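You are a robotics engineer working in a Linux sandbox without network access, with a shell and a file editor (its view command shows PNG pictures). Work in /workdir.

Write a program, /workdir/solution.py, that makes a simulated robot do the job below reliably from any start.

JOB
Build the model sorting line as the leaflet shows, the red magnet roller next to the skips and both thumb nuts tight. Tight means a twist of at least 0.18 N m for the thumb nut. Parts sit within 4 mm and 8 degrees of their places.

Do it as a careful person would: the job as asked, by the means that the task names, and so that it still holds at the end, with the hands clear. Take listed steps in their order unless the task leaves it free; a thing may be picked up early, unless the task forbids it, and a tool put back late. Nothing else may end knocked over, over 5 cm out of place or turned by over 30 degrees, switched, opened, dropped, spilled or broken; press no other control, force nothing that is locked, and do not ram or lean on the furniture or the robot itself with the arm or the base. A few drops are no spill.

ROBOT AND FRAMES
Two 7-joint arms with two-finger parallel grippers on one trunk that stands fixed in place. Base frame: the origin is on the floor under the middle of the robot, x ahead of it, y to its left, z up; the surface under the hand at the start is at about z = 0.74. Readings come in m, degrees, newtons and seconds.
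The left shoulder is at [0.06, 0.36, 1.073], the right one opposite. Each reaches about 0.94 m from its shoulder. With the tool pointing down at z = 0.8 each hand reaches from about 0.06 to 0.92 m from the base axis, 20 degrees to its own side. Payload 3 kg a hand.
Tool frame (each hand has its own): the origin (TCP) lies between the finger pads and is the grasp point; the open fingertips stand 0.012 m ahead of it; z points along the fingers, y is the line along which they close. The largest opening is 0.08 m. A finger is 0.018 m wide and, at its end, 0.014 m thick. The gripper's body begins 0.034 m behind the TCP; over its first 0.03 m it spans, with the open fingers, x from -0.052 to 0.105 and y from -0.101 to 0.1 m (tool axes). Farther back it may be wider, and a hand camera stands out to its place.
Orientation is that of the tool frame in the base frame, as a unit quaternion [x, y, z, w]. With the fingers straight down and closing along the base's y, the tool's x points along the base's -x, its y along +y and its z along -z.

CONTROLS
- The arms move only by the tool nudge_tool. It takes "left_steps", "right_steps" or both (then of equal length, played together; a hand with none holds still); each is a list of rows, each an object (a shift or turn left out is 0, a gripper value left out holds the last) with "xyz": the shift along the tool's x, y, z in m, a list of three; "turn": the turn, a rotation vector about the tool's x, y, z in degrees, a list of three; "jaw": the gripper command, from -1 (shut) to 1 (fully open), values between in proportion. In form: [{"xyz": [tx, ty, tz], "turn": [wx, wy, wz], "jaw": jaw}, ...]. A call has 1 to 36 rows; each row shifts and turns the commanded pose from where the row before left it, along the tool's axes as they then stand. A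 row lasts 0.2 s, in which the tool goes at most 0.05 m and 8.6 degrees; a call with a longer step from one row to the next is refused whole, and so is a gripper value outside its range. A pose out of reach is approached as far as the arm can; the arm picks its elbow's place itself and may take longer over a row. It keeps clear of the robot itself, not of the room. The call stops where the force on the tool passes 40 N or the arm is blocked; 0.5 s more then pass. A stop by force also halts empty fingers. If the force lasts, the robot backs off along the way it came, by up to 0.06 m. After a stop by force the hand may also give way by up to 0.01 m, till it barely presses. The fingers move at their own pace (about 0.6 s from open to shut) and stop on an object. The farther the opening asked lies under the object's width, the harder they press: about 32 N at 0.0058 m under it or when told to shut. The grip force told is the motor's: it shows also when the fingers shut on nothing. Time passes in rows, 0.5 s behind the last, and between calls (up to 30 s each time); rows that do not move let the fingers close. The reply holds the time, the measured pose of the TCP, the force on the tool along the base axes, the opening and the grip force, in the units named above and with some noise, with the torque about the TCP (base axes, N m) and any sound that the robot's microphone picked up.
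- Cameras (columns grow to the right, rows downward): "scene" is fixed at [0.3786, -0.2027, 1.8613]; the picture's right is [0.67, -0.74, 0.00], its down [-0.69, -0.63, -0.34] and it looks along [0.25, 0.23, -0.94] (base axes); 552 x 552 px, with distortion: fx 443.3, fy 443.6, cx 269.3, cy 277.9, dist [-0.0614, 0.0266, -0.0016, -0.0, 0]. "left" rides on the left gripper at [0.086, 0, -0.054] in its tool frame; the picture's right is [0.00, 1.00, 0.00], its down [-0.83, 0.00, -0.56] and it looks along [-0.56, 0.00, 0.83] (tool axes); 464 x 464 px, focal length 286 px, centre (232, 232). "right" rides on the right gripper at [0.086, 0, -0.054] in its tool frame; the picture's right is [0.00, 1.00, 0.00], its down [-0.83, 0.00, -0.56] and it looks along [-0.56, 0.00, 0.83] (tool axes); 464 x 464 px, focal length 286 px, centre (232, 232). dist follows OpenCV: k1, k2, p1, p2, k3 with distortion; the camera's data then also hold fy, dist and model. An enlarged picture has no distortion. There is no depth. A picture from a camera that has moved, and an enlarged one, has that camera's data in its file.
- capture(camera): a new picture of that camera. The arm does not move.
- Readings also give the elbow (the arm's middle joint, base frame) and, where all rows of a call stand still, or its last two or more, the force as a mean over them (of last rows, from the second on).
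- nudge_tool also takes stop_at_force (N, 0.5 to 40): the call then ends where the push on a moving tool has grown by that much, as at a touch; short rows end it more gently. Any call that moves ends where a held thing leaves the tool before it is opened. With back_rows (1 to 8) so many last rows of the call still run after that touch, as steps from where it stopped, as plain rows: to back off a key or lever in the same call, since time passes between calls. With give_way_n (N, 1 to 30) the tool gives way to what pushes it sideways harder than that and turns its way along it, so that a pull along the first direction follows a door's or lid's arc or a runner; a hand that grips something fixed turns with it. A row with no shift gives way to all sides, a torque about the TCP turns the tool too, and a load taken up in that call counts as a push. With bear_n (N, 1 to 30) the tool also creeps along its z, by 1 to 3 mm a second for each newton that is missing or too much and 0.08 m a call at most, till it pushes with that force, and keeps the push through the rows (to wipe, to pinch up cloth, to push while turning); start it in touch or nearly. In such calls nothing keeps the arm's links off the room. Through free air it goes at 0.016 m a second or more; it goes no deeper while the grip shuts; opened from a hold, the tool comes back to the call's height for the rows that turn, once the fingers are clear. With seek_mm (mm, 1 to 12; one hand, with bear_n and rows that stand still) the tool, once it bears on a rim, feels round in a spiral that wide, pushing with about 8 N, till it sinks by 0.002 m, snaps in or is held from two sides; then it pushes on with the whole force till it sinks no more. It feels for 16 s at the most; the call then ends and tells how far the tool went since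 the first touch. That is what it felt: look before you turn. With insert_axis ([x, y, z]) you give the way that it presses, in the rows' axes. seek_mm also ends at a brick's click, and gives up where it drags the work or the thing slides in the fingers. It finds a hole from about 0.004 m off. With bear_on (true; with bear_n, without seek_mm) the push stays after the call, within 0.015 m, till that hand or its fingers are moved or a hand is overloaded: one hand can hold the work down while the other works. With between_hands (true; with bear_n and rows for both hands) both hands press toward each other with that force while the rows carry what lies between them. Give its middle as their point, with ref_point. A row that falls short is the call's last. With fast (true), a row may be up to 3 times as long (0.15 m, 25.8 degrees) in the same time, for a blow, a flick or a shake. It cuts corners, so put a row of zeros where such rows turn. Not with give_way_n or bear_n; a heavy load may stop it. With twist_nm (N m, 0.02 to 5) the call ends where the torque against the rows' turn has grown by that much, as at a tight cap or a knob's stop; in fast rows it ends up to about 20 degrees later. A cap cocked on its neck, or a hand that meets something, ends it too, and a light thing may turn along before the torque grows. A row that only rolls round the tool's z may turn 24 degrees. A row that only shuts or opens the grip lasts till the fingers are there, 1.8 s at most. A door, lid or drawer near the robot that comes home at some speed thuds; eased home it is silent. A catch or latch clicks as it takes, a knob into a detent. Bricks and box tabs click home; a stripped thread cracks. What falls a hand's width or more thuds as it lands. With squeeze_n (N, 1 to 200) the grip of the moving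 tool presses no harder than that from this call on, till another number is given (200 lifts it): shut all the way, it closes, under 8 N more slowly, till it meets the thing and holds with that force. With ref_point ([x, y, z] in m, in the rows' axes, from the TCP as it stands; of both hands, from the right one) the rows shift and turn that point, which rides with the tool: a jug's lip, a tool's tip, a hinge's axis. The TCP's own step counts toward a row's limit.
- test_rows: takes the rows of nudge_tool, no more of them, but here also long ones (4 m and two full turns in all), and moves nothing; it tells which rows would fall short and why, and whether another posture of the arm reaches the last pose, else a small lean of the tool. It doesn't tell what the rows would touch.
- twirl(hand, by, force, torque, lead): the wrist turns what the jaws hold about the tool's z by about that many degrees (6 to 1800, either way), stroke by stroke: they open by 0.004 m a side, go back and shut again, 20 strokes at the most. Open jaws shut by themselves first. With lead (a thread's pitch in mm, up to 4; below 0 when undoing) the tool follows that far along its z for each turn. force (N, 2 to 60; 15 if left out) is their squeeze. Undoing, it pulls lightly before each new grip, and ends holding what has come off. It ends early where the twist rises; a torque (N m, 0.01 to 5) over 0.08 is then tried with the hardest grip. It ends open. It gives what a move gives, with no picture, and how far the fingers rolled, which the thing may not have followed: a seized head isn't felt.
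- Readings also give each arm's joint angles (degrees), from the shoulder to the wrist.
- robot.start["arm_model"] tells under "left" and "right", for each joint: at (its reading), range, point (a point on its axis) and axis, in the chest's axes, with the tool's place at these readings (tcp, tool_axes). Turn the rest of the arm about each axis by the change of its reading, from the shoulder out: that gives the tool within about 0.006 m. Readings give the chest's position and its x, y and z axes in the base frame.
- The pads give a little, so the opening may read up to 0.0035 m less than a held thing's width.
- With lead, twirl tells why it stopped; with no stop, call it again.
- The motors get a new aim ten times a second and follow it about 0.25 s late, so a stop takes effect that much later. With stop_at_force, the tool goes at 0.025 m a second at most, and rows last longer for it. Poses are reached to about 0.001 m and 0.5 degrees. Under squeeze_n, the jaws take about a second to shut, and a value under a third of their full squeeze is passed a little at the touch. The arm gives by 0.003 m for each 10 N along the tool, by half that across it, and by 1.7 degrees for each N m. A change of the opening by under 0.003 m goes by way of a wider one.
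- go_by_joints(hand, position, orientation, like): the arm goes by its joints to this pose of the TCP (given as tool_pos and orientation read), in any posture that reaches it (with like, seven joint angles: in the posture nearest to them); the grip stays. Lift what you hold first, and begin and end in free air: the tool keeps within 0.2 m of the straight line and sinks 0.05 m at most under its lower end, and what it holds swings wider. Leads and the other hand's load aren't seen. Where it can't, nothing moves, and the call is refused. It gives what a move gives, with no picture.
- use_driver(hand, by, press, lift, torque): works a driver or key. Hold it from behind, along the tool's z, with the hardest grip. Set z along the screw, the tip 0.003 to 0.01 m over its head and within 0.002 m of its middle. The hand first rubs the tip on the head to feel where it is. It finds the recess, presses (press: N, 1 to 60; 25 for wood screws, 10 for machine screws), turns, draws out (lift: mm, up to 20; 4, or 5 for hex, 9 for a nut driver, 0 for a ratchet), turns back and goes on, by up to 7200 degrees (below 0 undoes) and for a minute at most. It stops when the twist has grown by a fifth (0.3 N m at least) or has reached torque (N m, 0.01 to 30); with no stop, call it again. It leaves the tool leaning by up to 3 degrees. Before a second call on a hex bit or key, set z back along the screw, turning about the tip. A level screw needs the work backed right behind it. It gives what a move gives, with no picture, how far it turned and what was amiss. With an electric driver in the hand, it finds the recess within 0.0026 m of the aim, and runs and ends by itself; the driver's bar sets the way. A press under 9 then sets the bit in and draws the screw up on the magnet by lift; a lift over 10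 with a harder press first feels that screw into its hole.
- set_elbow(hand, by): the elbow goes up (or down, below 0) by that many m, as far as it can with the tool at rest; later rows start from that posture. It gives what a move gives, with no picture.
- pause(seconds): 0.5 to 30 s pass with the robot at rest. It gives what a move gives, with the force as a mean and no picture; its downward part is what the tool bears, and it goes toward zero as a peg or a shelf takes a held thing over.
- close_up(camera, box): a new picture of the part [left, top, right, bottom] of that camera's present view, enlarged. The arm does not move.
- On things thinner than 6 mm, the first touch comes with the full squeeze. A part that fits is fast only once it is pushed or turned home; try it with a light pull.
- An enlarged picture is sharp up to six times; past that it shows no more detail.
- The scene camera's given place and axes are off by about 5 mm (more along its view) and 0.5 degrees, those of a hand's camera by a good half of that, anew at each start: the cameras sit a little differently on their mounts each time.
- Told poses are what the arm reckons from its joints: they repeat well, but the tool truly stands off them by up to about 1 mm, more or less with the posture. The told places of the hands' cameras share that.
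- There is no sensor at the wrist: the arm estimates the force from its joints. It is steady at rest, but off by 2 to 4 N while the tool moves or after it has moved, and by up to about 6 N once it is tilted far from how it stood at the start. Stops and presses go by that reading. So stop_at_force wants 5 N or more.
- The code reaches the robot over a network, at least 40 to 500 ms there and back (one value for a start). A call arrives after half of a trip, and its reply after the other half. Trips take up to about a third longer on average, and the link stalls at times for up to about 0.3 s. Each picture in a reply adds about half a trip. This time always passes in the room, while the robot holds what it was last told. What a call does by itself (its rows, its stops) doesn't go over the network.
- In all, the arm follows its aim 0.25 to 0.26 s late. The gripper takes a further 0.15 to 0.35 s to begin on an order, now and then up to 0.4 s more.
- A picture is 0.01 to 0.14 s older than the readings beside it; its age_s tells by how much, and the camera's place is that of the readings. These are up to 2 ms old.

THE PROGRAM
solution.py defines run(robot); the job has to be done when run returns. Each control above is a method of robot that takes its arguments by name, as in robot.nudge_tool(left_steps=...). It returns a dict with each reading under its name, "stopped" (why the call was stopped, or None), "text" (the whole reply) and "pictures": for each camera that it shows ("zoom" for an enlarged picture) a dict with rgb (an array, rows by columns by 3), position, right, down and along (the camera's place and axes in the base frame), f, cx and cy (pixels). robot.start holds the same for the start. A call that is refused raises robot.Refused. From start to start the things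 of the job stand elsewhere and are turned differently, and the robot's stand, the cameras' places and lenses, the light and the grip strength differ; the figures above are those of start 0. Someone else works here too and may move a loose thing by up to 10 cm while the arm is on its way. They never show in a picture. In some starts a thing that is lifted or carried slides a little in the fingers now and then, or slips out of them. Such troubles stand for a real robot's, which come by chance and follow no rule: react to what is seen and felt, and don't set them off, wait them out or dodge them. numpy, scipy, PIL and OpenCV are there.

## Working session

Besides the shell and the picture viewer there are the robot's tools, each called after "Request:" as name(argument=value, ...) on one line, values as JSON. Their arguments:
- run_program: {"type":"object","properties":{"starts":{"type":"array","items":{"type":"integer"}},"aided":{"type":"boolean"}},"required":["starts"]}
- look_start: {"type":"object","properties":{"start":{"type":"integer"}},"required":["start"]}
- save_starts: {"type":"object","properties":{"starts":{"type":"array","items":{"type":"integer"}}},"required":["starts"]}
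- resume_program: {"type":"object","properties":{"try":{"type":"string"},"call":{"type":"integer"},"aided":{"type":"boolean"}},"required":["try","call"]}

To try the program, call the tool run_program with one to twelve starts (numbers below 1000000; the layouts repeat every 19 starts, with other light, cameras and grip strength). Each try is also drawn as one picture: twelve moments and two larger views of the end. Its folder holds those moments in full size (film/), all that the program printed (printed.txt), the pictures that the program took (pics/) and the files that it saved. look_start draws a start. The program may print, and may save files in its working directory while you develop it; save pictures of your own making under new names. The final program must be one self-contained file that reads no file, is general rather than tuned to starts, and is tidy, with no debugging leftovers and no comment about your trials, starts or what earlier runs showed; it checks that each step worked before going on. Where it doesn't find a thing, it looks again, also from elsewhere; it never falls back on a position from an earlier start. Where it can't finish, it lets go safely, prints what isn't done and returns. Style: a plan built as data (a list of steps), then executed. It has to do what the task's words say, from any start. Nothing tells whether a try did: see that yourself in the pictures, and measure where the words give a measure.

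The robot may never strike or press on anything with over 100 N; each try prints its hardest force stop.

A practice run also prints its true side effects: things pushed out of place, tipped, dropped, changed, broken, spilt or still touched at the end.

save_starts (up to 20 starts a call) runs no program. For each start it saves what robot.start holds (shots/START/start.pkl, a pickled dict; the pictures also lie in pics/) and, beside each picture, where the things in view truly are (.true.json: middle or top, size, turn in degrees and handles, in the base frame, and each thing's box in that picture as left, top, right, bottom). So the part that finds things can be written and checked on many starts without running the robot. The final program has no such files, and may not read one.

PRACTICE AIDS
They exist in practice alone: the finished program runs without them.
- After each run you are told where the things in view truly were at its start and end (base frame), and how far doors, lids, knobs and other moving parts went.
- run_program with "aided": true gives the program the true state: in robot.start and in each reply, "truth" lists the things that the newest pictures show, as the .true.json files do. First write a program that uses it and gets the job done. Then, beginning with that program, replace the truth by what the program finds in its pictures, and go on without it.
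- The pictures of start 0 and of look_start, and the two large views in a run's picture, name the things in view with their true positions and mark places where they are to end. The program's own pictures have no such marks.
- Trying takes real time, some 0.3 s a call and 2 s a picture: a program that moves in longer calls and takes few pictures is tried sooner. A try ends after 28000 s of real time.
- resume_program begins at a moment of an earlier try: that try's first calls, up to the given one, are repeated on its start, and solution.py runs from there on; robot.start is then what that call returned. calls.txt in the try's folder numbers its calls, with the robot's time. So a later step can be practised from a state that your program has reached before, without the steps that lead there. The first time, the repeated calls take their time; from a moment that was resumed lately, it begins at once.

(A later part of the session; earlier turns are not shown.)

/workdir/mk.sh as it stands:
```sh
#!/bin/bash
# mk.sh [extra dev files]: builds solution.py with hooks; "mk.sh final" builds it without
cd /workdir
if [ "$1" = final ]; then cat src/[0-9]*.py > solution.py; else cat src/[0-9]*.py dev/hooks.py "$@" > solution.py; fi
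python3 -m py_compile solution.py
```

Request:
run_program(starts=[171,174,176,178,181,185,188,191,192,194])

```text
start 171: the program ran to its end; ended at 790 s after 517 calls; force stops 0; side effects: none; picture: runs/038_start171/film.png
truly, at the start (base frame, m): side frame middle [0.722, 0.325, 0.779], turned -90.0 degrees; pillar middle [0.765, -0.26, 0.79], turned -90.0 degrees; green skip middle [0.68, -0.193, 0.768], turned 91.0 degrees; side frame middle [0.778, 0.325, 0.779], turned -90.0 degrees; pillar middle [0.765, -0.32, 0.79], turned -90.0 degrees; yellow skip middle [0.647, -0.358, 0.768], turned -176.0 degrees; roller middle [0.625, 0.405, 0.762], turned -90.0 degrees; roller middle [0.625, 0.325, 0.762], turned -90.0 degrees; roller middle [0.625, 0.285, 0.762], turned -90.0 degrees; roller middle [0.625, 0.245, 0.762], turned -90.0 degrees; magnet roller middle [0.625, 0.365, 0.762], turned -90.0 degrees; feed chute middle [0.758, 0.041, 0.798], turned 164.0 degrees; camera bridge middle [0.824, -0.392, 0.756], turned 5.0 degrees; thumb nut middle [0.574, -0.193, 0.756], turned 26.0 degrees; thumb nut middle [0.5, -0.279, 0.749], turned 27.0 degrees; sorting line base middle [0.6, 0.033, 0.809], turned -90.0 degrees
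truly, at the end (base frame, m): side frame middle [0.635, 0.038, 0.782], turned -90.0 degrees; pillar middle [0.544, 0.057, 0.806], turned -81.0 degrees; green skip middle [0.567, -0.093, 0.774], turned 90.0 degrees; side frame middle [0.567, 0.038, 0.782], turned -90.0 degrees; pillar middle [0.656, 0.057, 0.806], turned -60.0 degrees; yellow skip middle [0.634, -0.094, 0.774], turned -89.0 degrees; roller middle [0.601, 0.003, 0.802], turned -90.0 degrees; roller middle [0.601, 0.111, 0.802], turned -90.0 degrees; roller middle [0.6, 0.074, 0.802], turned -90.0 degrees; roller middle [0.601, 0.038, 0.802], turned -90.0 degrees; magnet roller middle [0.601, -0.034, 0.802], turned -90.0 degrees; feed chute middle [0.601, 0.159, 0.804], turned -90.0 degrees; camera bridge middle [0.6, 0.056, 0.859], turned 90.0 degrees; thumb nut middle [0.656, 0.057, 0.871], turned 0.0 degrees; thumb nut middle [0.544, 0.057, 0.871], turned 90.0 degrees; orange t-shirt middle [0.604, 0.607, 0.77], its own corners (two of the hem, then the upper outer ends) [[0.636, 0.618, 0.748], [0.61, 0.625, 0.741], [0.545, 0.693, 0.741], [0.631, 0.507, 0.742]], the middle of its top edge [0.56, 0.59, 0.742], 22% lying open
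Setback: the black roller slipped out of the fingers
Setback: the yellow skip slipped out of the fingers
Setback: the pillar slipped out of the fingers
Setback: the pillar is not where it was
Setback: the camera bridge slipped out of the fingers
Setback: the camera bridge could not go in as it was held
Setback: the thumb nut slipped out of the fingers
Setback: the thumb nut is not seen on the near stud
Setback: the thumb nut could not go in as it was held

start 174: the program ran to its end; ended at 1881 s after 822 calls; force stops 0; side effects: none; picture: runs/038_start174/film.png
truly, at the start (base frame, m): side frame middle [0.722, 0.325, 0.779], turned -90.0 degrees; pillar middle [0.765, -0.26, 0.79], turned -90.0 degrees; green skip middle [0.721, -0.109, 0.768], turned -155.0 degrees; side frame middle [0.778, 0.325, 0.779], turned -90.0 degrees; pillar middle [0.765, -0.32, 0.79], turned -90.0 degrees; yellow skip middle [0.662, -0.206, 0.768], turned 50.0 degrees; roller middle [0.625, 0.405, 0.762], turned -90.0 degrees; roller middle [0.625, 0.325, 0.762], turned -90.0 degrees; roller middle [0.625, 0.285, 0.762], turned -90.0 degrees; roller middle [0.625, 0.245, 0.762], turned -90.0 degrees; magnet roller middle [0.625, 0.365, 0.762], turned -90.0 degrees; feed chute middle [0.761, -0.386, 0.79], turned -98.0 degrees; camera bridge middle [0.496, -0.203, 0.757], turned 150.0 degrees; thumb nut middle [0.6, -0.185, 0.756], turned -90.0 degrees; thumb nut middle [0.6, -0.255, 0.756], turned -90.0 degrees; sorting line base middle [0.6, 0.033, 0.809], turned -90.0 degrees
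truly, at the end (base frame, m): side frame middle [0.566, 0.04, 0.782], turned -90.0 degrees; pillar middle [0.544, 0.058, 0.806], turned 55.0 degrees; green skip middle [0.825, -0.12, 0.772], turned -178.0 degrees; side frame middle [0.634, 0.04, 0.782], turned -90.0 degrees; pillar middle [0.656, 0.057, 0.806], turned -69.0 degrees; yellow skip middle [0.632, -0.092, 0.774], turned 90.0 degrees; roller middle [0.601, 0.111, 0.802], turned -90.0 degrees; roller middle [0.601, 0.075, 0.802], turned -90.0 degrees; roller middle [0.602, 0.039, 0.802], turned -90.0 degrees; roller middle [0.6, 0.004, 0.802], turned -90.0 degrees; magnet roller middle [0.599, -0.033, 0.802], turned -90.0 degrees; feed chute middle [0.601, 0.16, 0.804], turned -90.0 degrees; camera bridge middle [0.6, 0.057, 0.859], turned 90.0 degrees; thumb nut middle [0.544, 0.058, 0.871], turned -90.0 degrees; thumb nut middle [0.656, 0.058, 0.871], turned -92.0 degrees; orange t-shirt middle [0.604, 0.607, 0.77], its own corners (two of the hem, then the upper outer ends) [[0.636, 0.618, 0.748], [0.61, 0.625, 0.741], [0.545, 0.693, 0.741], [0.631, 0.507, 0.742]], the middle of its top edge [0.56, 0.59, 0.742], 22% lying open
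truly, parts that move: recycling station waste flap turns from 0 (shut) to 70 (open) degrees: -0 at the start, -0 to -0 on the way, -0 at the end
Setback: the black roller slipped out of the fingers
Setback: no black roller can be taken as it was seen to lie
Setback: the black roller slipped out of the fingers
Setback: the black roller could not go in as it was held
Setback: the green skip slipped out of the fingers
Setback: the green skip is not where it was
IMPASSE green skip no green skip is to be found
Setback: the pillar slipped out of the fingers
Setback: the pillar does not go in
Setback: the pillar does not go in
Setback: the right arm does not reach its pose
Setback: the camera bridge slipped out of the fingers

start 176: the program ran to its end; ended at 763 s after 415 calls; force stops 0; side effects: none; picture: runs/038_start176/film.png
truly, at the start (base frame, m): side frame middle [0.722, 0.275, 0.779], turned -90.0 degrees; pillar middle [0.765, -0.31, 0.79], turned -90.0 degrees; green skip middle [0.68, -0.235, 0.768], turned -90.0 degrees; side frame middle [0.778, 0.275, 0.779], turned -90.0 degrees; pillar middle [0.765, -0.37, 0.79], turned -90.0 degrees; yellow skip middle [0.68, -0.31, 0.768], turned -90.0 degrees; roller middle [0.625, 0.355, 0.762], turned -90.0 degrees; roller middle [0.625, 0.275, 0.762], turned -90.0 degrees; roller middle [0.625, 0.235, 0.762], turned -90.0 degrees; roller middle [0.625, 0.195, 0.762], turned -90.0 degrees; magnet roller middle [0.625, 0.315, 0.762], turned -90.0 degrees; feed chute middle [0.842, -0.31, 0.79], turned -171.0 degrees; camera bridge middle [0.645, -0.377, 0.767], turned -90.0 degrees; thumb nut middle [0.543, -0.225, 0.756], turned -151.0 degrees; thumb nut middle [0.541, -0.288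, 0.756], turned -35.0 degrees; sorting line base middle [0.6, -0.017, 0.809], turned -90.0 degrees
truly, at the end (base frame, m): side frame middle [0.634, -0.011, 0.782], turned 90.0 degrees; pillar middle [0.543, 0.008, 0.806], turned -78.0 degrees; green skip middle [0.567, -0.142, 0.774], turned 90.0 degrees; side frame middle [0.806, 0.283, 0.757], turned -91.0 degrees; pillar middle [0.656, 0.008, 0.806], turned -63.0 degrees; yellow skip middle [0.632, -0.143, 0.774], turned 89.0 degrees; roller middle [0.625, 0.355, 0.762], turned -90.0 degrees; roller middle [0.625, 0.275, 0.762], turned -90.0 degrees; roller middle [0.625, 0.235, 0.762], turned -90.0 degrees; roller middle [0.625, 0.195, 0.762], turned -90.0 degrees; magnet roller middle [0.625, 0.315, 0.762], turned -90.0 degrees; feed chute middle [0.6, 0.11, 0.804], turned -90.0 degrees; camera bridge middle [0.599, 0.008, 0.859], turned -90.0 degrees; thumb nut middle [0.543, 0.008, 0.871], turned -90.0 degrees; thumb nut middle [0.655, 0.008, 0.871], turned -7.0 degrees; orange t-shirt middle [0.604, 0.557, 0.77], its own corners (two of the hem, then the upper outer ends) [[0.636, 0.568, 0.748], [0.61, 0.575, 0.741], [0.546, 0.643, 0.741], [0.631, 0.457, 0.742]], the middle of its top edge [0.56, 0.54, 0.742], 22% lying open
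Setback: the side frame slipped out of the fingers
Setback: the side frame slipped out of the fingers
Setback: the side frame could not go in as it was held
Setback: no side frame can be taken as it was seen to lie
IMPASSE side frame no side frame can be taken as it was seen to lie
Setback: the yellow skip slipped out of the fingers
Setback: the green skip was in the way
Setback: no yellow skip can be taken as it was seen to lie
Setback: the yellow skip could not go in as it was held
Setback: the yellow skip does not go in
Setback: the pillar slipped out of the fingers
Setback: the thumb nut slipped out of the fingers
Setback: the thumb nut is not seen on the near stud
Setback: the thumb nut could not go in as it was held

start 178: the program ran to its end; ended at 1170 s after 654 calls; force stops 9, the hardest at 40 N; side effects: none; picture: runs/038_start178/film.png
truly, at the start (base frame, m): side frame middle [0.722, 0.325, 0.779], turned -90.0 degrees; pillar middle [0.765, -0.26, 0.79], turned -90.0 degrees; green skip middle [0.68, -0.185, 0.768], turned -90.0 degrees; side frame middle [0.778, 0.325, 0.779], turned -90.0 degrees; pillar middle [0.765, -0.32, 0.79], turned -90.0 degrees; yellow skip middle [0.665, -0.261, 0.768], turned 46.0 degrees; roller middle [0.625, 0.404, 0.762], turned -90.0 degrees; roller middle [0.625, 0.324, 0.762], turned -90.0 degrees; roller middle [0.625, 0.284, 0.762], turned -90.0 degrees; roller middle [0.625, 0.244, 0.762], turned -90.0 degrees; magnet roller middle [0.625, 0.364, 0.762], turned -90.0 degrees; feed chute middle [0.729, -0.091, 0.798], turned -31.0 degrees; camera bridge middle [0.802, -0.409, 0.755], turned -112.0 degrees; thumb nut middle [0.517, -0.161, 0.756], turned 97.0 degrees; thumb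 nut middle [0.514, -0.281, 0.756], turned -87.0 degrees; sorting line base middle [0.6, 0.033, 0.809], turned -90.0 degrees
truly, at the end (base frame, m): side frame middle [0.565, 0.039, 0.782], turned -90.0 degrees; pillar middle [0.655, 0.058, 0.806], turned -64.0 degrees; green skip middle [0.566, -0.094, 0.774], turned -90.0 degrees; side frame middle [0.634, 0.039, 0.782], turned -90.0 degrees; pillar middle [0.544, 0.057, 0.806], turned -83.0 degrees; yellow skip middle [0.632, -0.093, 0.774], turned 90.0 degrees; roller middle [0.599, 0.075, 0.802], turned 91.0 degrees; roller middle [0.6, 0.111, 0.802], turned -90.0 degrees; roller middle [0.599, 0.038, 0.802], turned -90.0 degrees; roller middle [0.599, 0.002, 0.802], turned -90.0 degrees; magnet roller middle [0.6, -0.033, 0.802], turned -90.0 degrees; feed chute middle [0.599, 0.159, 0.804], turned -90.0 degrees; camera bridge middle [0.6, 0.057, 0.859], turned -90.0 degrees; thumb nut middle [0.543, 0.057, 0.871], turned 90.0 degrees; thumb nut middle [0.655, 0.057, 0.871], turned -91.0 degrees; orange t-shirt middle [0.604, 0.607, 0.77], its own corners (two of the hem, then the upper outer ends) [[0.636, 0.618, 0.748], [0.61, 0.625, 0.741], [0.546, 0.693, 0.741], [0.631, 0.507, 0.742]], the middle of its top edge [0.56, 0.59, 0.742], 22% lying open
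 stop); the commanded pose is now the measured one
Setback: the left arm was stopped: stopped in row 4 (left hand): the force on the tool passed its limit at 40 N (the readings are from after the stop); the commanded pose is now the measured one
Setback: the left arm was stopped: stopped in row 4 (left hand): the force on the tool passed its limit at 40 N (the readings are from after the stop); the commanded pose is now the measured one
Setback: the left arm was stopped: stopped in row 4 (left hand): the force on the tool passed its limit at 40 N (the readings are from after the stop); the commanded pose is now the measured one
Setback: the left arm was stopped: stopped in row 4 (left hand): the force on the tool passed its limit at 40 N (the readings are from after the stop); the commanded pose is now the measured one
Setback: the left arm was stopped: stopped in row 4 (left hand): the force on the tool passed its limit at 40 N (the readings are from after the stop); the commanded pose is now the measured one
Setback: the left arm was stopped: stopped in row 4 (left hand): the force on the tool passed its limit at 40 N (the readings are from after the stop); the commanded pose is now the measured one
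Setback: the left arm was stopped: stopped in row 4 (left hand): the force on the tool passed its limit at 40 N (the readings are from after the stop); the commanded pose is now the measured one
Setback: the black roller is not where it was
Setback: the left arm was stopped: stopped in row 4 (left hand): the force on the tool passed its limit at 40 N (the readings are from after the stop); the commanded pose is now the measured one
Setback: the black roller could not go in as it was held
Setback: no black roller can be taken as it was seen to lie
Setback: the black roller slipped out of the fingers
Setback: the black roller slipped out of the fingers
Setback: no black roller can be taken as it was seen to lie
Setback: the black roller could not go in as it was held
Setback: the fingers did not close on the part
Setback: the yellow skip is not where it was
Setback: the green skip slipped out of the fingers
Setback: the feed chute slipped out of the fingers
Setback: the feed chute could not go in as it was held
Setback: the feed chute could not go in as it was held
Setback: the pillar slipped out of the fingers
Setback: no pillar can be taken as it was seen to lie
Setback: the pillar slipped out of the fingers
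Setback: the pillar could not go in as it was held

start 181: the program ran to its end; ended at 821 s after 488 calls; force stops 0; side effects: none; picture: runs/038_start181/film.png
truly, at the start (base frame, m): side frame middle [0.722, 0.325, 0.779], turned -90.0 degrees; pillar middle [0.765, -0.26, 0.79], turned -90.0 degrees; green skip middle [0.741, -0.082, 0.768], turned -74.0 degrees; side frame middle [0.778, 0.325, 0.779], turned -90.0 degrees; pillar middle [0.765, -0.32, 0.79], turned -90.0 degrees; yellow skip middle [0.667, -0.251, 0.768], turned 95.0 degrees; roller middle [0.625, 0.405, 0.762], turned -90.0 degrees; roller middle [0.625, 0.325, 0.762], turned -90.0 degrees; roller middle [0.625, 0.285, 0.762], turned -90.0 degrees; roller middle [0.625, 0.245, 0.762], turned -90.0 degrees; magnet roller middle [0.625, 0.365, 0.762], turned -90.0 degrees; feed chute middle [0.453, -0.234, 0.764], turned 178.0 degrees; camera bridge middle [0.533, -0.324, 0.763], turned 68.0 degrees; thumb nut middle [0.645, -0.199, 0.756], turned 178.0 degrees; thumb nut middle [0.6, -0.255, 0.756], turned -90.0 degrees; sorting line base middle [0.6, 0.033, 0.809], turned -90.0 degrees
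truly, at the end (base frame, m): side frame middle [0.634, 0.039, 0.782], turned -90.0 degrees; pillar middle [0.544, 0.058, 0.806], turned -81.0 degrees; green skip middle [0.567, -0.093, 0.774], turned -89.0 degrees; side frame middle [0.566, 0.039, 0.782], turned 90.0 degrees; pillar middle [0.656, 0.057, 0.806], turned -71.0 degrees; yellow skip middle [0.634, -0.093, 0.774], turned 90.0 degrees; roller middle [0.6, 0.003, 0.802], turned -90.0 degrees; roller middle [0.6, 0.038, 0.802], turned -90.0 degrees; roller middle [0.6, 0.111, 0.802], turned 90.0 degrees; roller middle [0.6, 0.074, 0.802], turned -90.0 degrees; magnet roller middle [0.6, -0.033, 0.802], turned -89.0 degrees; feed chute middle [0.599, 0.159, 0.804], turned -90.0 degrees; camera bridge middle [0.599, 0.057, 0.859], turned 90.0 degrees; thumb nut middle [0.544, 0.057, 0.871], turned 153.0 degrees; thumb nut middle [0.656, 0.057, 0.871], turned -106.0 degrees; orange t-shirt middle [0.604, 0.607, 0.77], its own corners (two of the hem, then the upper outer ends) [[0.636, 0.618, 0.748], [0.61, 0.625, 0.741], [0.545, 0.693, 0.741], [0.631, 0.507, 0.742]], the middle of its top edge [0.56, 0.59, 0.742], 22% lying open
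Setback: the black roller slipped out of the fingers
Setback: the black roller could not go in as it was held
Setback: no feed chute can be taken as it was seen to lie
Setback: the feed chute slipped out of the fingers
Setback: go_by_joints was refused: it found no way there; nothing moved
Setback: the right arm does not reach its pose
Setback: go_by_joints was refused: it found no way there; nothing moved
Setback: the right arm does not reach its pose
Setback: go_by_joints was refused: it found no way there; nothing moved
Setback: the right arm does not reach its pose
Setback: go_by_joints was refused: it found no way there; nothing moved
Setback: the right arm does not reach its pose
Setback: go_by_joints was refused: it found no way there; nothing moved
Setback: the right arm does not reach its pose
Setback: go_by_joints was refused: it found no way there; nothing moved

start 185: the program ran to its end; ended at 974 s after 492 calls; force stops 0; side effects: none; picture: runs/038_start185/film.png
truly, at the start (base frame, m): side frame middle [0.722, 0.325, 0.779], turned -90.0 degrees; pillar middle [0.765, -0.26, 0.79], turned -90.0 degrees; green skip middle [0.666, -0.177, 0.768], turned -32.0 degrees; side frame middle [0.778, 0.325, 0.779], turned -90.0 degrees; pillar middle [0.765, -0.32, 0.79], turned -90.0 degrees; yellow skip middle [0.68, -0.26, 0.768], turned -90.0 degrees; roller middle [0.625, 0.404, 0.762], turned -90.0 degrees; roller middle [0.625, 0.324, 0.762], turned -90.0 degrees; roller middle [0.625, 0.284, 0.762], turned -90.0 degrees; roller middle [0.625, 0.244, 0.762], turned -90.0 degrees; magnet roller middle [0.625, 0.364, 0.762], turned -90.0 degrees; feed chute middle [0.75, 0.013, 0.798], turned -132.0 degrees; camera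 bridge middle [0.816, -0.376, 0.755], turned -81.0 degrees; thumb nut middle [0.562, -0.174, 0.756], turned 175.0 degrees; thumb nut middle [0.523, -0.305, 0.756], turned 140.0 degrees; red napkin middle [0.634, -0.5, 0.752], its own corners [[0.665, -0.527, 0.741], [0.621, -0.574, 0.761], [0.582, -0.536, 0.752], [0.709, -0.42, 0.741]], 33% lying open
truly, at the end (base frame, m): side frame middle [0.635, 0.039, 0.782], turned -90.0 degrees; pillar middle [0.544, 0.058, 0.806], turned -113.0 degrees; green skip middle [0.568, -0.093, 0.774], turned 90.0 degrees; side frame middle [0.567, 0.039, 0.782], turned 90.0 degrees; pillar middle [0.657, 0.057, 0.806], turned -64.0 degrees; yellow skip middle [0.634, -0.093, 0.774], turned -90.0 degrees; roller middle [0.6, 0.003, 0.802], turned -90.0 degrees; roller middle [0.602, 0.039, 0.802], turned -90.0 degrees; roller middle [0.601, 0.111, 0.802], turned -90.0 degrees; roller middle [0.601, 0.075, 0.802], turned -90.0 degrees; magnet roller middle [0.6, -0.033, 0.802], turned -90.0 degrees; feed chute middle [0.601, 0.16, 0.804], turned -90.0 degrees; camera bridge middle [0.601, 0.058, 0.859], turned -91.0 degrees; thumb nut middle [0.545, 0.058, 0.871], turned -152.0 degrees; thumb nut middle [0.657, 0.058, 0.871], turned 150.0 degrees; orange t-shirt middle [0.604, 0.607, 0.77], its own corners (two of the hem, then the upper outer ends) [[0.636, 0.618, 0.748], [0.61, 0.625, 0.741], [0.546, 0.693, 0.741], [0.631, 0.507, 0.742]], the middle of its top edge [0.56, 0.59, 0.742], 22% lying open
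Setback: the side frame slipped out of the fingers
Setback: the feed chute slipped out of the fingers
Setback: the feed chute could not go in as it was held
Setback: the pillar slipped out of the fingers
Setback: the thumb nut slipped out of the fingers
Setback: the thumb nut slipped out of the fingers

start 188: the program ran to its end; ended at 1136 s after 497 calls; force stops 0; side effects: none; picture: runs/038_start188/film.png
truly, at the start (base frame, m): side frame middle [0.772, 0.225, 0.779], turned -90.0 degrees; pillar middle [0.815, -0.36, 0.79], turned -90.0 degrees; green skip middle [0.714, -0.291, 0.768], turned -135.0 degrees; side frame middle [0.828, 0.225, 0.779], turned -90.0 degrees; pillar middle [0.815, -0.42, 0.79], turned -90.0 degrees; yellow skip middle [0.73, -0.36, 0.768], turned -90.0 degrees; roller middle [0.675, 0.305, 0.762], turned -90.0 degrees; roller middle [0.675, 0.225, 0.762], turned -90.0 degrees; roller middle [0.675, 0.185, 0.762], turned -90.0 degrees; roller middle [0.675, 0.145, 0.762], turned -90.0 degrees; magnet roller middle [0.675, 0.265, 0.762], turned -90.0 degrees; feed chute middle [0.775, -0.089, 0.798], turned -98.0 degrees; camera bridge middle [0.899, -0.456, 0.755], turned -44.0 degrees; thumb nut middle [0.567, -0.26, 0.756], turned 35.0 degrees; thumb nut middle [0.601, -0.344, 0.756], turned -23.0 degrees; sorting line base middle [0.65, -0.067, 0.809], turned -90.0 degrees
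truly, at the end (base frame, m): side frame middle [0.727, 0.22, 0.763], turned -90.0 degrees; pillar middle [0.704, -0.042, 0.806], turned -98.0 degrees; green skip middle [0.616, -0.192, 0.774], turned -90.0 degrees; side frame middle [0.683, -0.06, 0.782], turned 90.0 degrees; pillar middle [0.593, -0.041, 0.806], turned -58.0 degrees; yellow skip middle [0.681, -0.191, 0.774], turned 90.0 degrees; roller middle [0.674, 0.306, 0.762], turned -90.0 degrees; roller middle [0.674, 0.226, 0.762], turned -90.0 degrees; roller middle [0.673, 0.186, 0.762], turned -90.0 degrees; roller middle [0.673, 0.146, 0.762], turned -90.0 degrees; magnet roller middle [0.673, 0.266, 0.762], turned -90.0 degrees; feed chute middle [0.649, 0.06, 0.804], turned -90.0 degrees; camera bridge middle [0.648, -0.041, 0.859], turned -90.0 degrees; thumb nut middle [0.593, -0.042, 0.871], turned 23.0 degrees; thumb nut middle [0.705, -0.042, 0.871], turned -6.0 degrees; orange t-shirt middle [0.654, 0.507, 0.77], its own corners (two of the hem, then the upper outer ends) [[0.686, 0.518, 0.748], [0.66, 0.525, 0.741], [0.596, 0.593, 0.741], [0.681, 0.407, 0.742]], the middle of its top edge [0.61, 0.49, 0.742], 22% lying open
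Setback: the side frame slipped out of the fingers
Setback: the side frame does not go in
Setback: no side frame can be taken as it was seen to lie
Setback: no side frame can be taken as it was seen to lie
Setback: no side frame can be taken as it was seen to lie
Setback: no side frame can be taken as it was seen to lie
Setback: no side frame can be taken as it was seen to lie
Setback: no side frame can be taken as it was seen to lie
Setback: no side frame can be taken as it was seen to lie
Setback: no side frame can be taken as it was seen to lie
Setback: no side frame can be taken as it was seen to lie
Setback: no side frame can be taken as it was seen to lie
Setback: no side frame can be taken as it was seen to lie
Setback: no side frame can be taken as it was seen to lie
Setback: no side frame can be taken as it was seen to lie
Setback: no side frame can be taken as it was seen to lie
IMPASSE side frame no side frame can be taken as it was seen to lie
Setback: the fingers did not close on the part
Setback: the yellow skip is not where it was
Setback: the yellow skip slipped out of the fingers
Setback: the green skip was in the way
Setback: the green skip slipped out of the fingers
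Setback: the feed chute slipped out of the fingers
Setback: the feed chute could not go in as it was held
Setback: the pillar slipped out of the fingers
Setback: the camera bridge slipped out of the fingers

start 191: the program ran to its end; ended at 638 s after 402 calls; force stops 0; side effects: none; picture: runs/038_start191/film.png
truly, at the start (base frame, m): side frame middle [0.722, 0.375, 0.779], turned -90.0 degrees; pillar middle [0.765, -0.21, 0.79], turned -90.0 degrees; green skip middle [0.68, -0.135, 0.768], turned -90.0 degrees; side frame middle [0.778, 0.375, 0.779], turned -90.0 degrees; pillar middle [0.765, -0.27, 0.79], turned -90.0 degrees; yellow skip middle [0.68, -0.21, 0.768], turned -90.0 degrees; roller middle [0.625, 0.455, 0.762], turned -90.0 degrees; roller middle [0.625, 0.375, 0.762], turned -90.0 degrees; roller middle [0.625, 0.335, 0.762], turned -90.0 degrees; roller middle [0.625, 0.295, 0.762], turned -90.0 degrees; magnet roller middle [0.625, 0.415, 0.762], turned -90.0 degrees; feed chute middle [0.602, -0.136, 0.798], turned 70.0 degrees; camera bridge middle [0.832, -0.294, 0.755], turned -173.0 degrees; thumb nut middle [0.513, -0.178, 0.756], turned -88.0 degrees; thumb nut middle [0.61, -0.237, 0.756], turned 32.0 degrees; red napkin middle [0.634, -0.45, 0.752], its own corners [[0.666, -0.476, 0.741], [0.622, -0.523, 0.761], [0.582, -0.486, 0.752], [0.71, -0.369, 0.741]], 33% lying open
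truly, at the end (base frame, m): side frame middle [0.634, 0.09, 0.782], turned -90.0 degrees; pillar middle [0.655, 0.108, 0.806], turned -80.0 degrees; green skip middle [0.567, -0.042, 0.774], turned -90.0 degrees; side frame middle [0.566, 0.09, 0.782], turned 90.0 degrees; pillar middle [0.543, 0.109, 0.806], turned -79.0 degrees; yellow skip middle [0.633, -0.041, 0.774], turned -90.0 degrees; roller middle [0.601, 0.055, 0.802], turned -90.0 degrees; roller middle [0.599, 0.162, 0.802], turned -90.0 degrees; roller middle [0.6, 0.126, 0.802], turned -90.0 degrees; roller middle [0.6, 0.091, 0.802], turned -90.0 degrees; magnet roller middle [0.599, 0.019, 0.802], turned -90.0 degrees; feed chute middle [0.599, 0.211, 0.804], turned -90.0 degrees; camera bridge middle [0.599, 0.109, 0.859], turned 90.0 degrees; thumb nut middle [0.655, 0.109, 0.871], turned -90.0 degrees; thumb nut middle [0.543, 0.108, 0.871], turned 30.0 degrees; orange t-shirt middle [0.604, 0.657, 0.77], its own corners (two of the hem, then the upper outer ends) [[0.636, 0.668, 0.748], [0.61, 0.675, 0.741], [0.545, 0.743, 0.741], [0.631, 0.557, 0.742]], the middle of its top edge [0.56, 0.64, 0.742], 22% lying open
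Setback: the pillar was in the way
Setback: the feed chute was in the way

start 192: the program ran to its end; ended at 1254 s after 691 calls; force stops 0; side effects: none; picture: runs/038_start192/film.png
truly, at the start (base frame, m): side frame middle [0.772, 0.275, 0.779], turned -90.0 degrees; pillar middle [0.815, -0.31, 0.79], turned -90.0 degrees; green skip middle [0.73, -0.235, 0.768], turned -90.0 degrees; side frame middle [0.828, 0.275, 0.779], turned -90.0 degrees; pillar middle [0.815, -0.37, 0.79], turned -90.0 degrees; yellow skip middle [0.708, -0.31, 0.768], turned -61.0 degrees; roller middle [0.675, 0.354, 0.762], turned -90.0 degrees; roller middle [0.675, 0.274, 0.762], turned -90.0 degrees; roller middle [0.675, 0.234, 0.762], turned -90.0 degrees; roller middle [0.675, 0.194, 0.762], turned -90.0 degrees; magnet roller middle [0.675, 0.314, 0.762], turned -90.0 degrees; feed chute middle [0.905, -0.326, 0.79], turned -85.0 degrees; camera bridge middle [0.601, -0.386, 0.764], turned -95.0 degrees; thumb nut middle [0.561, -0.214, 0.756], turned -144.0 degrees; thumb nut middle [0.613, -0.333, 0.756], turned 58.0 degrees; red napkin middle [0.684, -0.55, 0.752], its own corners [[0.715, -0.577, 0.741], [0.671, -0.624, 0.761], [0.632, -0.586, 0.752], [0.759, -0.47, 0.741]], 33% lying open
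truly, at the end (base frame, m): side frame middle [0.617, -0.011, 0.782], turned -90.0 degrees; pillar middle [0.707, 0.007, 0.806], turned -87.0 degrees; green skip middle [0.617, -0.143, 0.774], turned -90.0 degrees; side frame middle [0.685, -0.011, 0.782], turned -90.0 degrees; pillar middle [0.594, 0.008, 0.806], turned -76.0 degrees; yellow skip middle [0.683, -0.143, 0.774], turned -90.0 degrees; roller middle [0.651, -0.048, 0.802], turned 90.0 degrees; roller middle [0.65, -0.012, 0.802], turned -90.0 degrees; roller middle [0.651, 0.024, 0.802], turned -90.0 degrees; roller middle [0.651, 0.061, 0.802], turned -90.0 degrees; magnet roller middle [0.65, -0.083, 0.802], turned -90.0 degrees; feed chute middle [0.65, 0.109, 0.804], turned -90.0 degrees; camera bridge middle [0.651, 0.008, 0.859], turned -90.0 degrees; thumb nut middle [0.595, 0.007, 0.871], turned 149.0 degrees; thumb nut middle [0.707, 0.007, 0.871], turned 82.0 degrees; orange t-shirt middle [0.654, 0.557, 0.77], its own corners (two of the hem, then the upper outer ends) [[0.686, 0.568, 0.748], [0.66, 0.575, 0.741], [0.596, 0.643, 0.741], [0.681, 0.457, 0.742]], the middle of its top edge [0.61, 0.54, 0.742], 22% lying open
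Setback: the side frame slipped out of the fingers
Setback: the side frame could not go in as it was held
Setback: the side frame slipped out of the fingers
Setback: the side frame slipped out of the fingers
Setback: there is no room to take the side frame
Setback: no side frame can be taken as it was seen to lie
Setback: the black roller slipped out of the fingers
Setback: the pillar was in the way
Setback: the feed chute slipped out of the fingers
Setback: the pillar slipped out of the fingers
Setback: the camera bridge slipped out of the fingers
Setback: the fingers did not close on the part
Setback: the fingers did not close on the part
Setback: the camera bridge is not where it was
Setback: the camera bridge could not go in as it was held
Setback: the thumb nut slipped out of the fingers
Setback: the thumb nut slipped out of the fingers
Setback: the thumb nut is not seen on the near stud
Setback: the thumb nut is not seen on the near stud
Setback: the thumb nut could not go in as it was held

start 194: the program ran to its end; ended at 799 s after 471 calls; force stops 0; side effects: none; picture: runs/038_start194/film.png
truly, at the start (base frame, m): side frame middle [0.772, 0.275, 0.779], turned -90.0 degrees; pillar middle [0.815, -0.31, 0.79], turned -90.0 degrees; green skip middle [0.73, -0.235, 0.768], turned -90.0 degrees; side frame middle [0.828, 0.275, 0.779], turned -90.0 degrees; pillar middle [0.815, -0.37, 0.79], turned -90.0 degrees; yellow skip middle [0.75, -0.328, 0.768], turned -95.0 degrees; roller middle [0.675, 0.355, 0.762], turned -90.0 degrees; roller middle [0.675, 0.275, 0.762], turned -90.0 degrees; roller middle [0.675, 0.235, 0.762], turned -90.0 degrees; roller middle [0.675, 0.195, 0.762], turned -90.0 degrees; magnet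 roller middle [0.675, 0.315, 0.762], turned -90.0 degrees; feed chute middle [0.83, -0.12, 0.798], turned -78.0 degrees; camera bridge middle [0.593, -0.336, 0.763], turned 13.0 degrees; thumb nut middle [0.65, -0.235, 0.756], turned -90.0 degrees; thumb nut middle [0.65, -0.305, 0.756], turned -90.0 degrees; orange t-shirt middle [0.654, 0.557, 0.77], its own corners (two of the hem, then the upper outer ends) [[0.686, 0.568, 0.748], [0.66, 0.575, 0.741], [0.596, 0.643, 0.741], [0.681, 0.457, 0.742]], the middle of its top edge [0.61, 0.54, 0.742], 22% lying open
truly, at the end (base frame, m): side frame middle [0.685, -0.011, 0.782], turned -90.0 degrees; pillar middle [0.595, 0.007, 0.806], turned -109.0 degrees; green skip middle [0.617, -0.143, 0.774], turned -90.0 degrees; side frame middle [0.617, -0.011, 0.782], turned 90.0 degrees; pillar middle [0.706, 0.007, 0.806], turned -89.0 degrees; yellow skip middle [0.683, -0.143, 0.774], turned 90.0 degrees; roller middle [0.65, -0.046, 0.802], turned -90.0 degrees; roller middle [0.651, 0.061, 0.802], turned -90.0 degrees; roller middle [0.651, 0.025, 0.802], turned -90.0 degrees; roller middle [0.651, -0.011, 0.802], turned -90.0 degrees; magnet roller middle [0.65, -0.082, 0.802], turned -90.0 degrees; feed chute middle [0.651, 0.109, 0.804], turned -90.0 degrees; camera bridge middle [0.651, 0.008, 0.859], turned 90.0 degrees; thumb nut middle [0.594, 0.007, 0.871], turned -120.0 degrees; thumb nut middle [0.706, 0.007, 0.871], turned -93.0 degrees; orange t-shirt middle [0.654, 0.557, 0.77], its own corners (two of the hem, then the upper outer ends) [[0.686, 0.568, 0.748], [0.66, 0.575, 0.741], [0.596, 0.643, 0.741], [0.681, 0.457, 0.742]], the middle of its top edge [0.61, 0.54, 0.742], 22% lying open
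Setback: the green skip slipped out of the fingers
Setback: there is no room to take the green skip
Setback: the pillar slipped out of the fingers
Setback: the pillar could not go in as it was held
Setback: the camera bridge does not go in
Setback: the camera bridge does not go in
Setback: the camera bridge slipped out of the fingers
Setback: the thumb nut slipped out of the fingers
```

```bash
cd /workdir; ./mk.sh final; cmp solution.py work/final_037.py && echo restored; grep -c "FORCED DROP" runs/038_*/log.txt | tr '\n' ' '; echo; L=runs/038_start178/log.txt; n=$(grep -n "FORCE STOP" $L | head -1 | cut -d: -f1); sed -n "$((n-14)),$((n+34))p" $L | cut -c1-270 | grep -v "reply nudge"
```

```text
restored
runs/038_start171/log.txt:5 runs/038_start174/log.txt:5 runs/038_start176/log.txt:4 runs/038_start178/log.txt:7 runs/038_start181/log.txt:2 runs/038_start185/log.txt:4 runs/038_start188/log.txt:6 runs/038_start191/log.txt:0 runs/038_start192/log.txt:8 runs/038_start194/log.txt:2 
[143] scan left 1.4s 2 pics 
[156] scan left 1.2s 2 pics 
[156] TAKE left black roller [ 24.86 211.72  -2.24] grasp [6.  0.  3.5] x [-1.  0.  0.] z [ 0.  0. -1.] cost 1.8 cpu 62 real 518 sim 280.4
[159] examine black roller off [ 0.25 -0.11  0.35] 0.6 support 0.99
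[162]   glide off [ 0.13 -0.59 -0.45] [ 0.11 -0.18 -0.07] dF [-0.1  0.6  0.5] 
[163]   shut moved [-0.1   0.5   0.    0.    0.   -0.11] F [ 0.8  1.7 -0.2] opening 0.0189
[166] held black roller change(tool) [-0.39 -0.04 -0.81  0.05 -0.28 -0.06] support 0.95 opening 0.0189
[169] held black roller change(tool) [ 0.04 -0.02 -0.05  0.08  0.04 -0.06] support 0.93 opening 0.0189
[170] base [ 0.41 -0.01  0.13  0.01 -0.22  0.05] support 0.88
[172]   move 1 calls off [-0.08  0.29  0.42] [-0.14 -0.25 -0.21]
[173]   glide off [0.03 0.2  1.62] [0.09 0.44 0.02] dF [-1.  -0.2  4.9] 
[178] sight black roller off [-0.51 -0.78  0.4 ] 0.9 support 0.96
[178] TAKE left black roller [ 24.   251.49  -2.8 ] grasp [6.  0.  3.5] x [1. 0. 0.] z [ 0.  0. -1.] cost 1.9 cpu 67 real 582 sim 313.1
[181] examine black roller off [ 0.64 -0.16  0.51] 0.2 support 0.93
[182]   FORCE STOP ['take:1829', 'grip:950', 'move:924', 'glide:919', 'nudge:899', 'call:839'] [-1.0, 0.4, 1.4] [0.3, 0.0, 0.2]
[182] SETBACK the left arm was stopped: stopped in row 4 (left hand): the force on the tool passed its limit at 40 N (the readings are from after the stop); the commanded pose is now the measured one
[182] TAKE left black roller [ 23.88 291.58  -2.58] grasp [-6.   0.   3.5] x [-1.  0.  0.] z [ 0.  0. -1.] cost 1.9 cpu 70 real 596 sim 322.6
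[185] examine black roller off [0.43 0.01 0.23] 0.4 support 0.96
[186]   FORCE STOP ['take:1829', 'grip:950', 'move:924', 'glide:919', 'nudge:899', 'call:839'] [-1.1, -0.2, 4.3] [0.5, 0.8, -1.0]
[186] SETBACK the left arm was stopped: stopped in row 4 (left hand): the force on the tool passed its limit at 40 N (the readings are from after the stop); the commanded pose is now the measured one
[186] TAKE left black roller [ 24.64 251.33  -2.3 ] grasp [6.  0.  3.5] x [1. 0. 0.] z [ 0.  0. -1.] cost 3.3 cpu 72 real 609 sim 327.6
[189] examine black roller off [0.32 0.29 0.2 ] 1.0 support 0.81
[190]   FORCE STOP ['take:1829', 'grip:950', 'move:924', 'glide:919', 'nudge:899', 'call:839'] [0.2, 0.2, 1.6] [0.5, 1.5, -0.1]
[190] SETBACK the left arm was stopped: stopped in row 4 (left hand): the force on the tool passed its limit at 40 N (the readings are from after the stop); the commanded pose is now the measured one
[190] TAKE left black roller [ 24.31 291.59  -2.35] grasp [-6.   0.   3.5] x [-1.  0.  0.] z [ 0.  0. -1.] cost 3.4 cpu 75 real 628 sim 338.5
[193] examine black roller off [ 0.63 -0.03  0.17] 1.1 support 0.8
[194]   FORCE STOP ['take:1829', 'grip:950', 'move:924', 'glide:919', 'nudge:899', 'call:839'] [-1.3, 0.6, 2.9] [0.5, 1.0, -0.8]
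[194] SETBACK the left arm was stopped: stopped in row 4 (left hand): the force on the tool passed its limit at 40 N (the readings are from after the stop); the commanded pose is now the measured one
[194] TAKE left black roller [ 24.97 251.62  -2.1 ] grasp [6.  0.  3.5] x [1. 0. 0.] z [ 0.  0. -1.] cost 6.3 cpu 79 real 644 sim 344.9
[197] examine black roller off [ 0.02 -0.4   0.3 ] 0.0 support 0.63
[198]   FORCE STOP ['take:1829', 'grip:950', 'move:924', 'glide:919', 'nudge:899', 'call:839'] [1.1, -0.6, 0.7] [0.7, 1.1, -1.2]
[198] SETBACK the left arm was stopped: stopped in row 4 (left hand): the force on the tool passed its limit at 40 N (the readings are from after the stop); the commanded pose is now the measured one
[198] TAKE left black roller [ 24.99 251.22  -1.79] grasp [-6.   0.   3.5] x [-1.  0.  0.] z [ 0.  0. -1.] cost 6.2 cpu 82 real 659 sim 351.1
[201] examine black roller off [-0.62  0.12 -0.33] 0.9 support 0.66
[202]   FORCE STOP ['take:1829', 'grip:950', 'move:924', 'glide:919', 'nudge:899', 'call:839'] [1.5, 0.0, 1.0] [0.2, 0.6, -0.7]
[202] SETBACK the left arm was stopped: stopped in row 4 (left hand): the force on the tool passed its limit at 40 N (the readings are from after the stop); the commanded pose is now the measured one
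[202] TAKE left black roller [ 24.94 291.55  -2.19] grasp [6.  0.  3.5] x [1. 0. 0.] z [ 0.  0. -1.] cost 6.9 cpu 85 real 677 sim 362.3
[205] examine black roller off [-0.27  0.16  0.22] 1.0 support 0.86
[206]   FORCE STOP ['take:1829', 'grip:950', 'move:924', 'glide:919', 'nudge:899', 'call:839'] [-2.9, 1.5, 3.3] [0.6, 1.1, -0.9]
[206] SETBACK the left arm was stopped: stopped in row 4 (left hand): the force on the tool passed its limit at 40 N (the readings are from after the stop); the commanded pose is now the measured one
[206] TAKE left black roller [ 24.67 291.71  -1.97] grasp [-6.   0.   3.5] x [-1.  0.  0.] z [ 0.  0. -1.] cost 7.3 cpu 89 real 692 sim 368.3
[209] examine black roller off [ 0.04 -0.46 -0.18] 1.0 support 0.8
```

```bash
cd /workdir; L=runs/038_start181/log.txt; n=$(grep -n "go_by_joints was refused" $L | head -1 | cut -d: -f1); sed -n "$((n-14)),$((n+62))p" $L | cut -c1-220 | grep -v "reply nudge"
```

```text
[289] UNWIND right [100.8, -52.2, -98.4, 161.0, -121.0, 52.2, 102.2] [ 0.43 -0.23  0.84]
[290] FORCED DROP feed chute over [-173.15 -264.88  161.96]
[291] SETBACK the feed chute slipped out of the fingers
[291] UNWIND right [79.8, -39.3, -70.8, 163.7, -97.5, 39.3, 91.7] [ 0.43 -0.23  0.93]
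[293]   unwound [-6.5, -27.3, -17.5, 145.3, -9.1, 61.3, -72.8] [-0. -0.  0.] 0.0
[296] scan right 3.0s 2 pics +feed chute [-139.69 -264.72    1.03] tilt 76
[296] TAKE right feed chute [-139.69 -264.72    1.03] grasp [ 0.    3.69 78.63] x [ 0.    0.91 -0.42] z [ 0.   -0.42 -0.91] cost 2.9 cpu 102 real 962 sim 508.3
[297]   cramped right [-41.0, 4.0, 62.4, 163.6, -153.5, 39.2, -12.2] [ 0.42 -0.24  0.84] [ 0.78  0.04 -0.62]
[299] examine feed chute off [ 0.72 -0.38 -0.97] 0.2 support 0.88
[302]   glide off [ 0.05 -0.46  0.91] [ 0.04 -0.01 -0.15] dF [0.6 0.4 1. ] 
[303]   shut moved [-0.    0.1  -0.   -0.05  0.1   0.1 ] F [ 1.5 -0.7 -2.1] opening 0.0497
[306] held feed chute change(tool) [-1.41 -0.02  1.28  0.29 -0.13 -0.31] support 0.95 opening 0.0497
[306] >> put_down {'upright': True}
[306] UNWIND right [-41.9, 12.6, 59.1, 161.0, -154.4, 43.2, -19.3] [ 0.43 -0.24  0.83]
[308] SETBACK go_by_joints was refused: it found no way there; nothing moved
[308] >> put_down {'upright': True}
[311] SETBACK the right arm does not reach its pose
[311] >> put_down {}
[311] UNWIND right [-65.5, -45.4, 85.7, 139.7, -106.2, -32.6, 118.4] [ 0.44 -0.12  0.93]
[313] SETBACK go_by_joints was refused: it found no way there; nothing moved
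[313] >> put_down {}
[316] SETBACK the right arm does not reach its pose
[316] >> put_down {}
[316] UNWIND right [-67.4, -46.2, 88.0, 141.6, -98.8, -32.9, 118.3] [ 0.44 -0.11  0.92]
[318] SETBACK go_by_joints was refused: it found no way there; nothing moved
[318] >> put_down {}
[321] SETBACK the right arm does not reach its pose
[321] >> put_down {}
[321] UNWIND right [-67.8, -46.1, 88.7, 143.2, -94.1, -32.5, 118.6] [ 0.44 -0.11  0.91]
[323] SETBACK go_by_joints was refused: it found no way there; nothing moved
[323] >> put_down {}
[326] SETBACK the right arm does not reach its pose
[326] >> put_down {}
[326] UNWIND right [-69.1, -45.8, 90.1, 144.2, -90.1, -32.9, 118.4] [ 0.44 -0.11  0.9 ]
[328] SETBACK go_by_joints was refused: it found no way there; nothing moved
[328] >> put_down {}
[331] SETBACK the right arm does not reach its pose
[331] >> put_down {}
[331] UNWIND right [-68.8, -45.4, 90.2, 145.5, -87.1, -32.5, 117.9] [ 0.44 -0.11  0.9 ]
[333] SETBACK go_by_joints was refused: it found no way there; nothing moved
[333] >> put_down {}
[335]   cramped right [-93.5, -21.2, 125.1, 148.5, -56.6, -3.4, 93.9] [ 0.44 -0.09  0.84] [ 0.42  0.01 -0.91]
[336]   glide off [ 0.8  -0.1   7.99] [0.33 0.16 0.08] dF [0.2 0.6 1.8] stopped in row 9 
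[339] << put_down True 0.1s
[339] UNWIND right [-86.2, -6.1, 118.3, 151.3, -57.9, 8.7, 89.6] [ 0.43 -0.09  0.89]
[341]   unwound [-7.1, -27.3, -17.1, 145.4, -8.6, 61.3, -73.3] [-0.  0.  0.] 0.0616
[343] scan right 1.3s 1 pics ?feed chute [-150.15 -120.32   26.39] tilt 0
[344] examine feed chute off [-0.26  0.07 -0.3 ] 0.1 support 0.98
[344] TAKE left feed chute [-150.41 -120.25   26.37] grasp [ 0.  2. 79.] x [0. 1. 0.] z [ 0.  0. -1.] cost 1.2 cpu 107 real 1078 sim 584.6
[348] examine feed chute off [ 0.25 -0.16 -1.05] 0.3 support 0.98
[351]   glide off [ 0.28 -0.14  0.44] [0.11 0.14 0.19] dF [ 0.9  0.6 -0.2] 
[352]   shut moved [ 0.   0.  -0.1  0.   0.   0. ] F [ 0.3  2.1 -0.1] opening 0.0494
[355] held feed chute change(tool) [ 0.01  0.08  2.14  0.22 -0.23  0.22] support 0.86 opening 0.0494
[358] held feed chute change(tool) [-0.22  0.06  0.11 -0.   -0.29 -0.42] support 0.82 opening 0.0494
[359] base [-0.33 -0.47 -0.24  0.06 -0.05 -0.08] support 0.71
[361]   move 1 calls off [-0.2  -0.21 -0.07] [ 0.23  0.11 -0.16]
[362]   glide off [ 0.27 -0.38  1.13] [ 0.06  0.11 -0.08] dF [ 0.  -0.5  3.4] 
[367] sight feed chute off [-0.13  0.77  0.53] 0.8 support 0.97
[367] TAKE right pillar [ 165.35 -351.87   28.17] grasp [ 0.  0. 81.] x [0. 1. 0.] z [ 0.  0. -1.] cost 0.3 cpu 113 real 1149 sim 627.7
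[371] examine pillar off [ 0.41 -0.87 -0.06] 0.1 support 1.0
[374]   glide off [0.42 0.65 1.23] [-0.07  0.03 -0.14] dF [ 0.9  0.3 -1. ] 
[375]   shut moved [ 0.02 -0.1   0.    0.    0.    0.  ] F [ 0.6 -0.6 -0.4] opening 0.0189
[378] held pillar change(tool) [-0.22 -0.14  1.94  0.03  0.27 -0.16] support 0.95 opening 0.0189
[381] held pillar change(tool) [ 0.82  0.02 -0.5  -0.03 -0.35  0.03] support 0.9 opening 0.0189
[382] base [ 0.47 -1.26 -0.44 -0.04  0.09 -0.02] support 0.91
[384]   move 1 calls off [ 0.72  0.49 -0.34] [-0.06 -0.07  0.46]
[385]   glide off [-0.27 -0.21  0.06] [ 0.32  0.27 -0.15] dF [-1.7  2.5 -0.3] 
[386]   glide off [-1.12 -0.33 -0.04] [-0.06 -0.07 -0.15] dF [ 1.9 -0.5  1. ] 
[387]   glide off [-0.18 -0.21  2.76] [ 0.05 -0.04 -0.15] dF [-3.6 -2.8  4.8] 
[392] sight pillar off [-0.08 -0.36  1.31] 0.2 support 0.88
[392] TAKE right pillar [ 164.52 -291.31   27.99] grasp [ 0.  0. 81.] x [0. 1. 0.] z [ 0.  0. -1.] cost 0.2 cpu 117 real 1224 sim 671.2
[395] examine pillar off [-0.25 -1.09  0.16] 0.1 support 1.0
[398]   glide off [0.06 0.21 0.09] [-0.14  0.1  -0.13] dF [ 0.1  1.1 -0.4] 
[399]   shut moved [0. 0. 0. 0. 0. 0.] F [ 1.5 -0.9 -0.7] opening 0.0181
[402] held pillar change(tool) [-1.51 -0.07  1.62 -0.01  0.62 -0.04] support 0.97 opening 0.0181
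[405] held pillar change(tool) [ 0.73  0.09 -0.37  0.04 -0.36  0.12] support 0.94 opening 0.0181
[406] base [ 0.49 -1.28 -0.08 -0.08  0.1  -0.11] support 0.87
```

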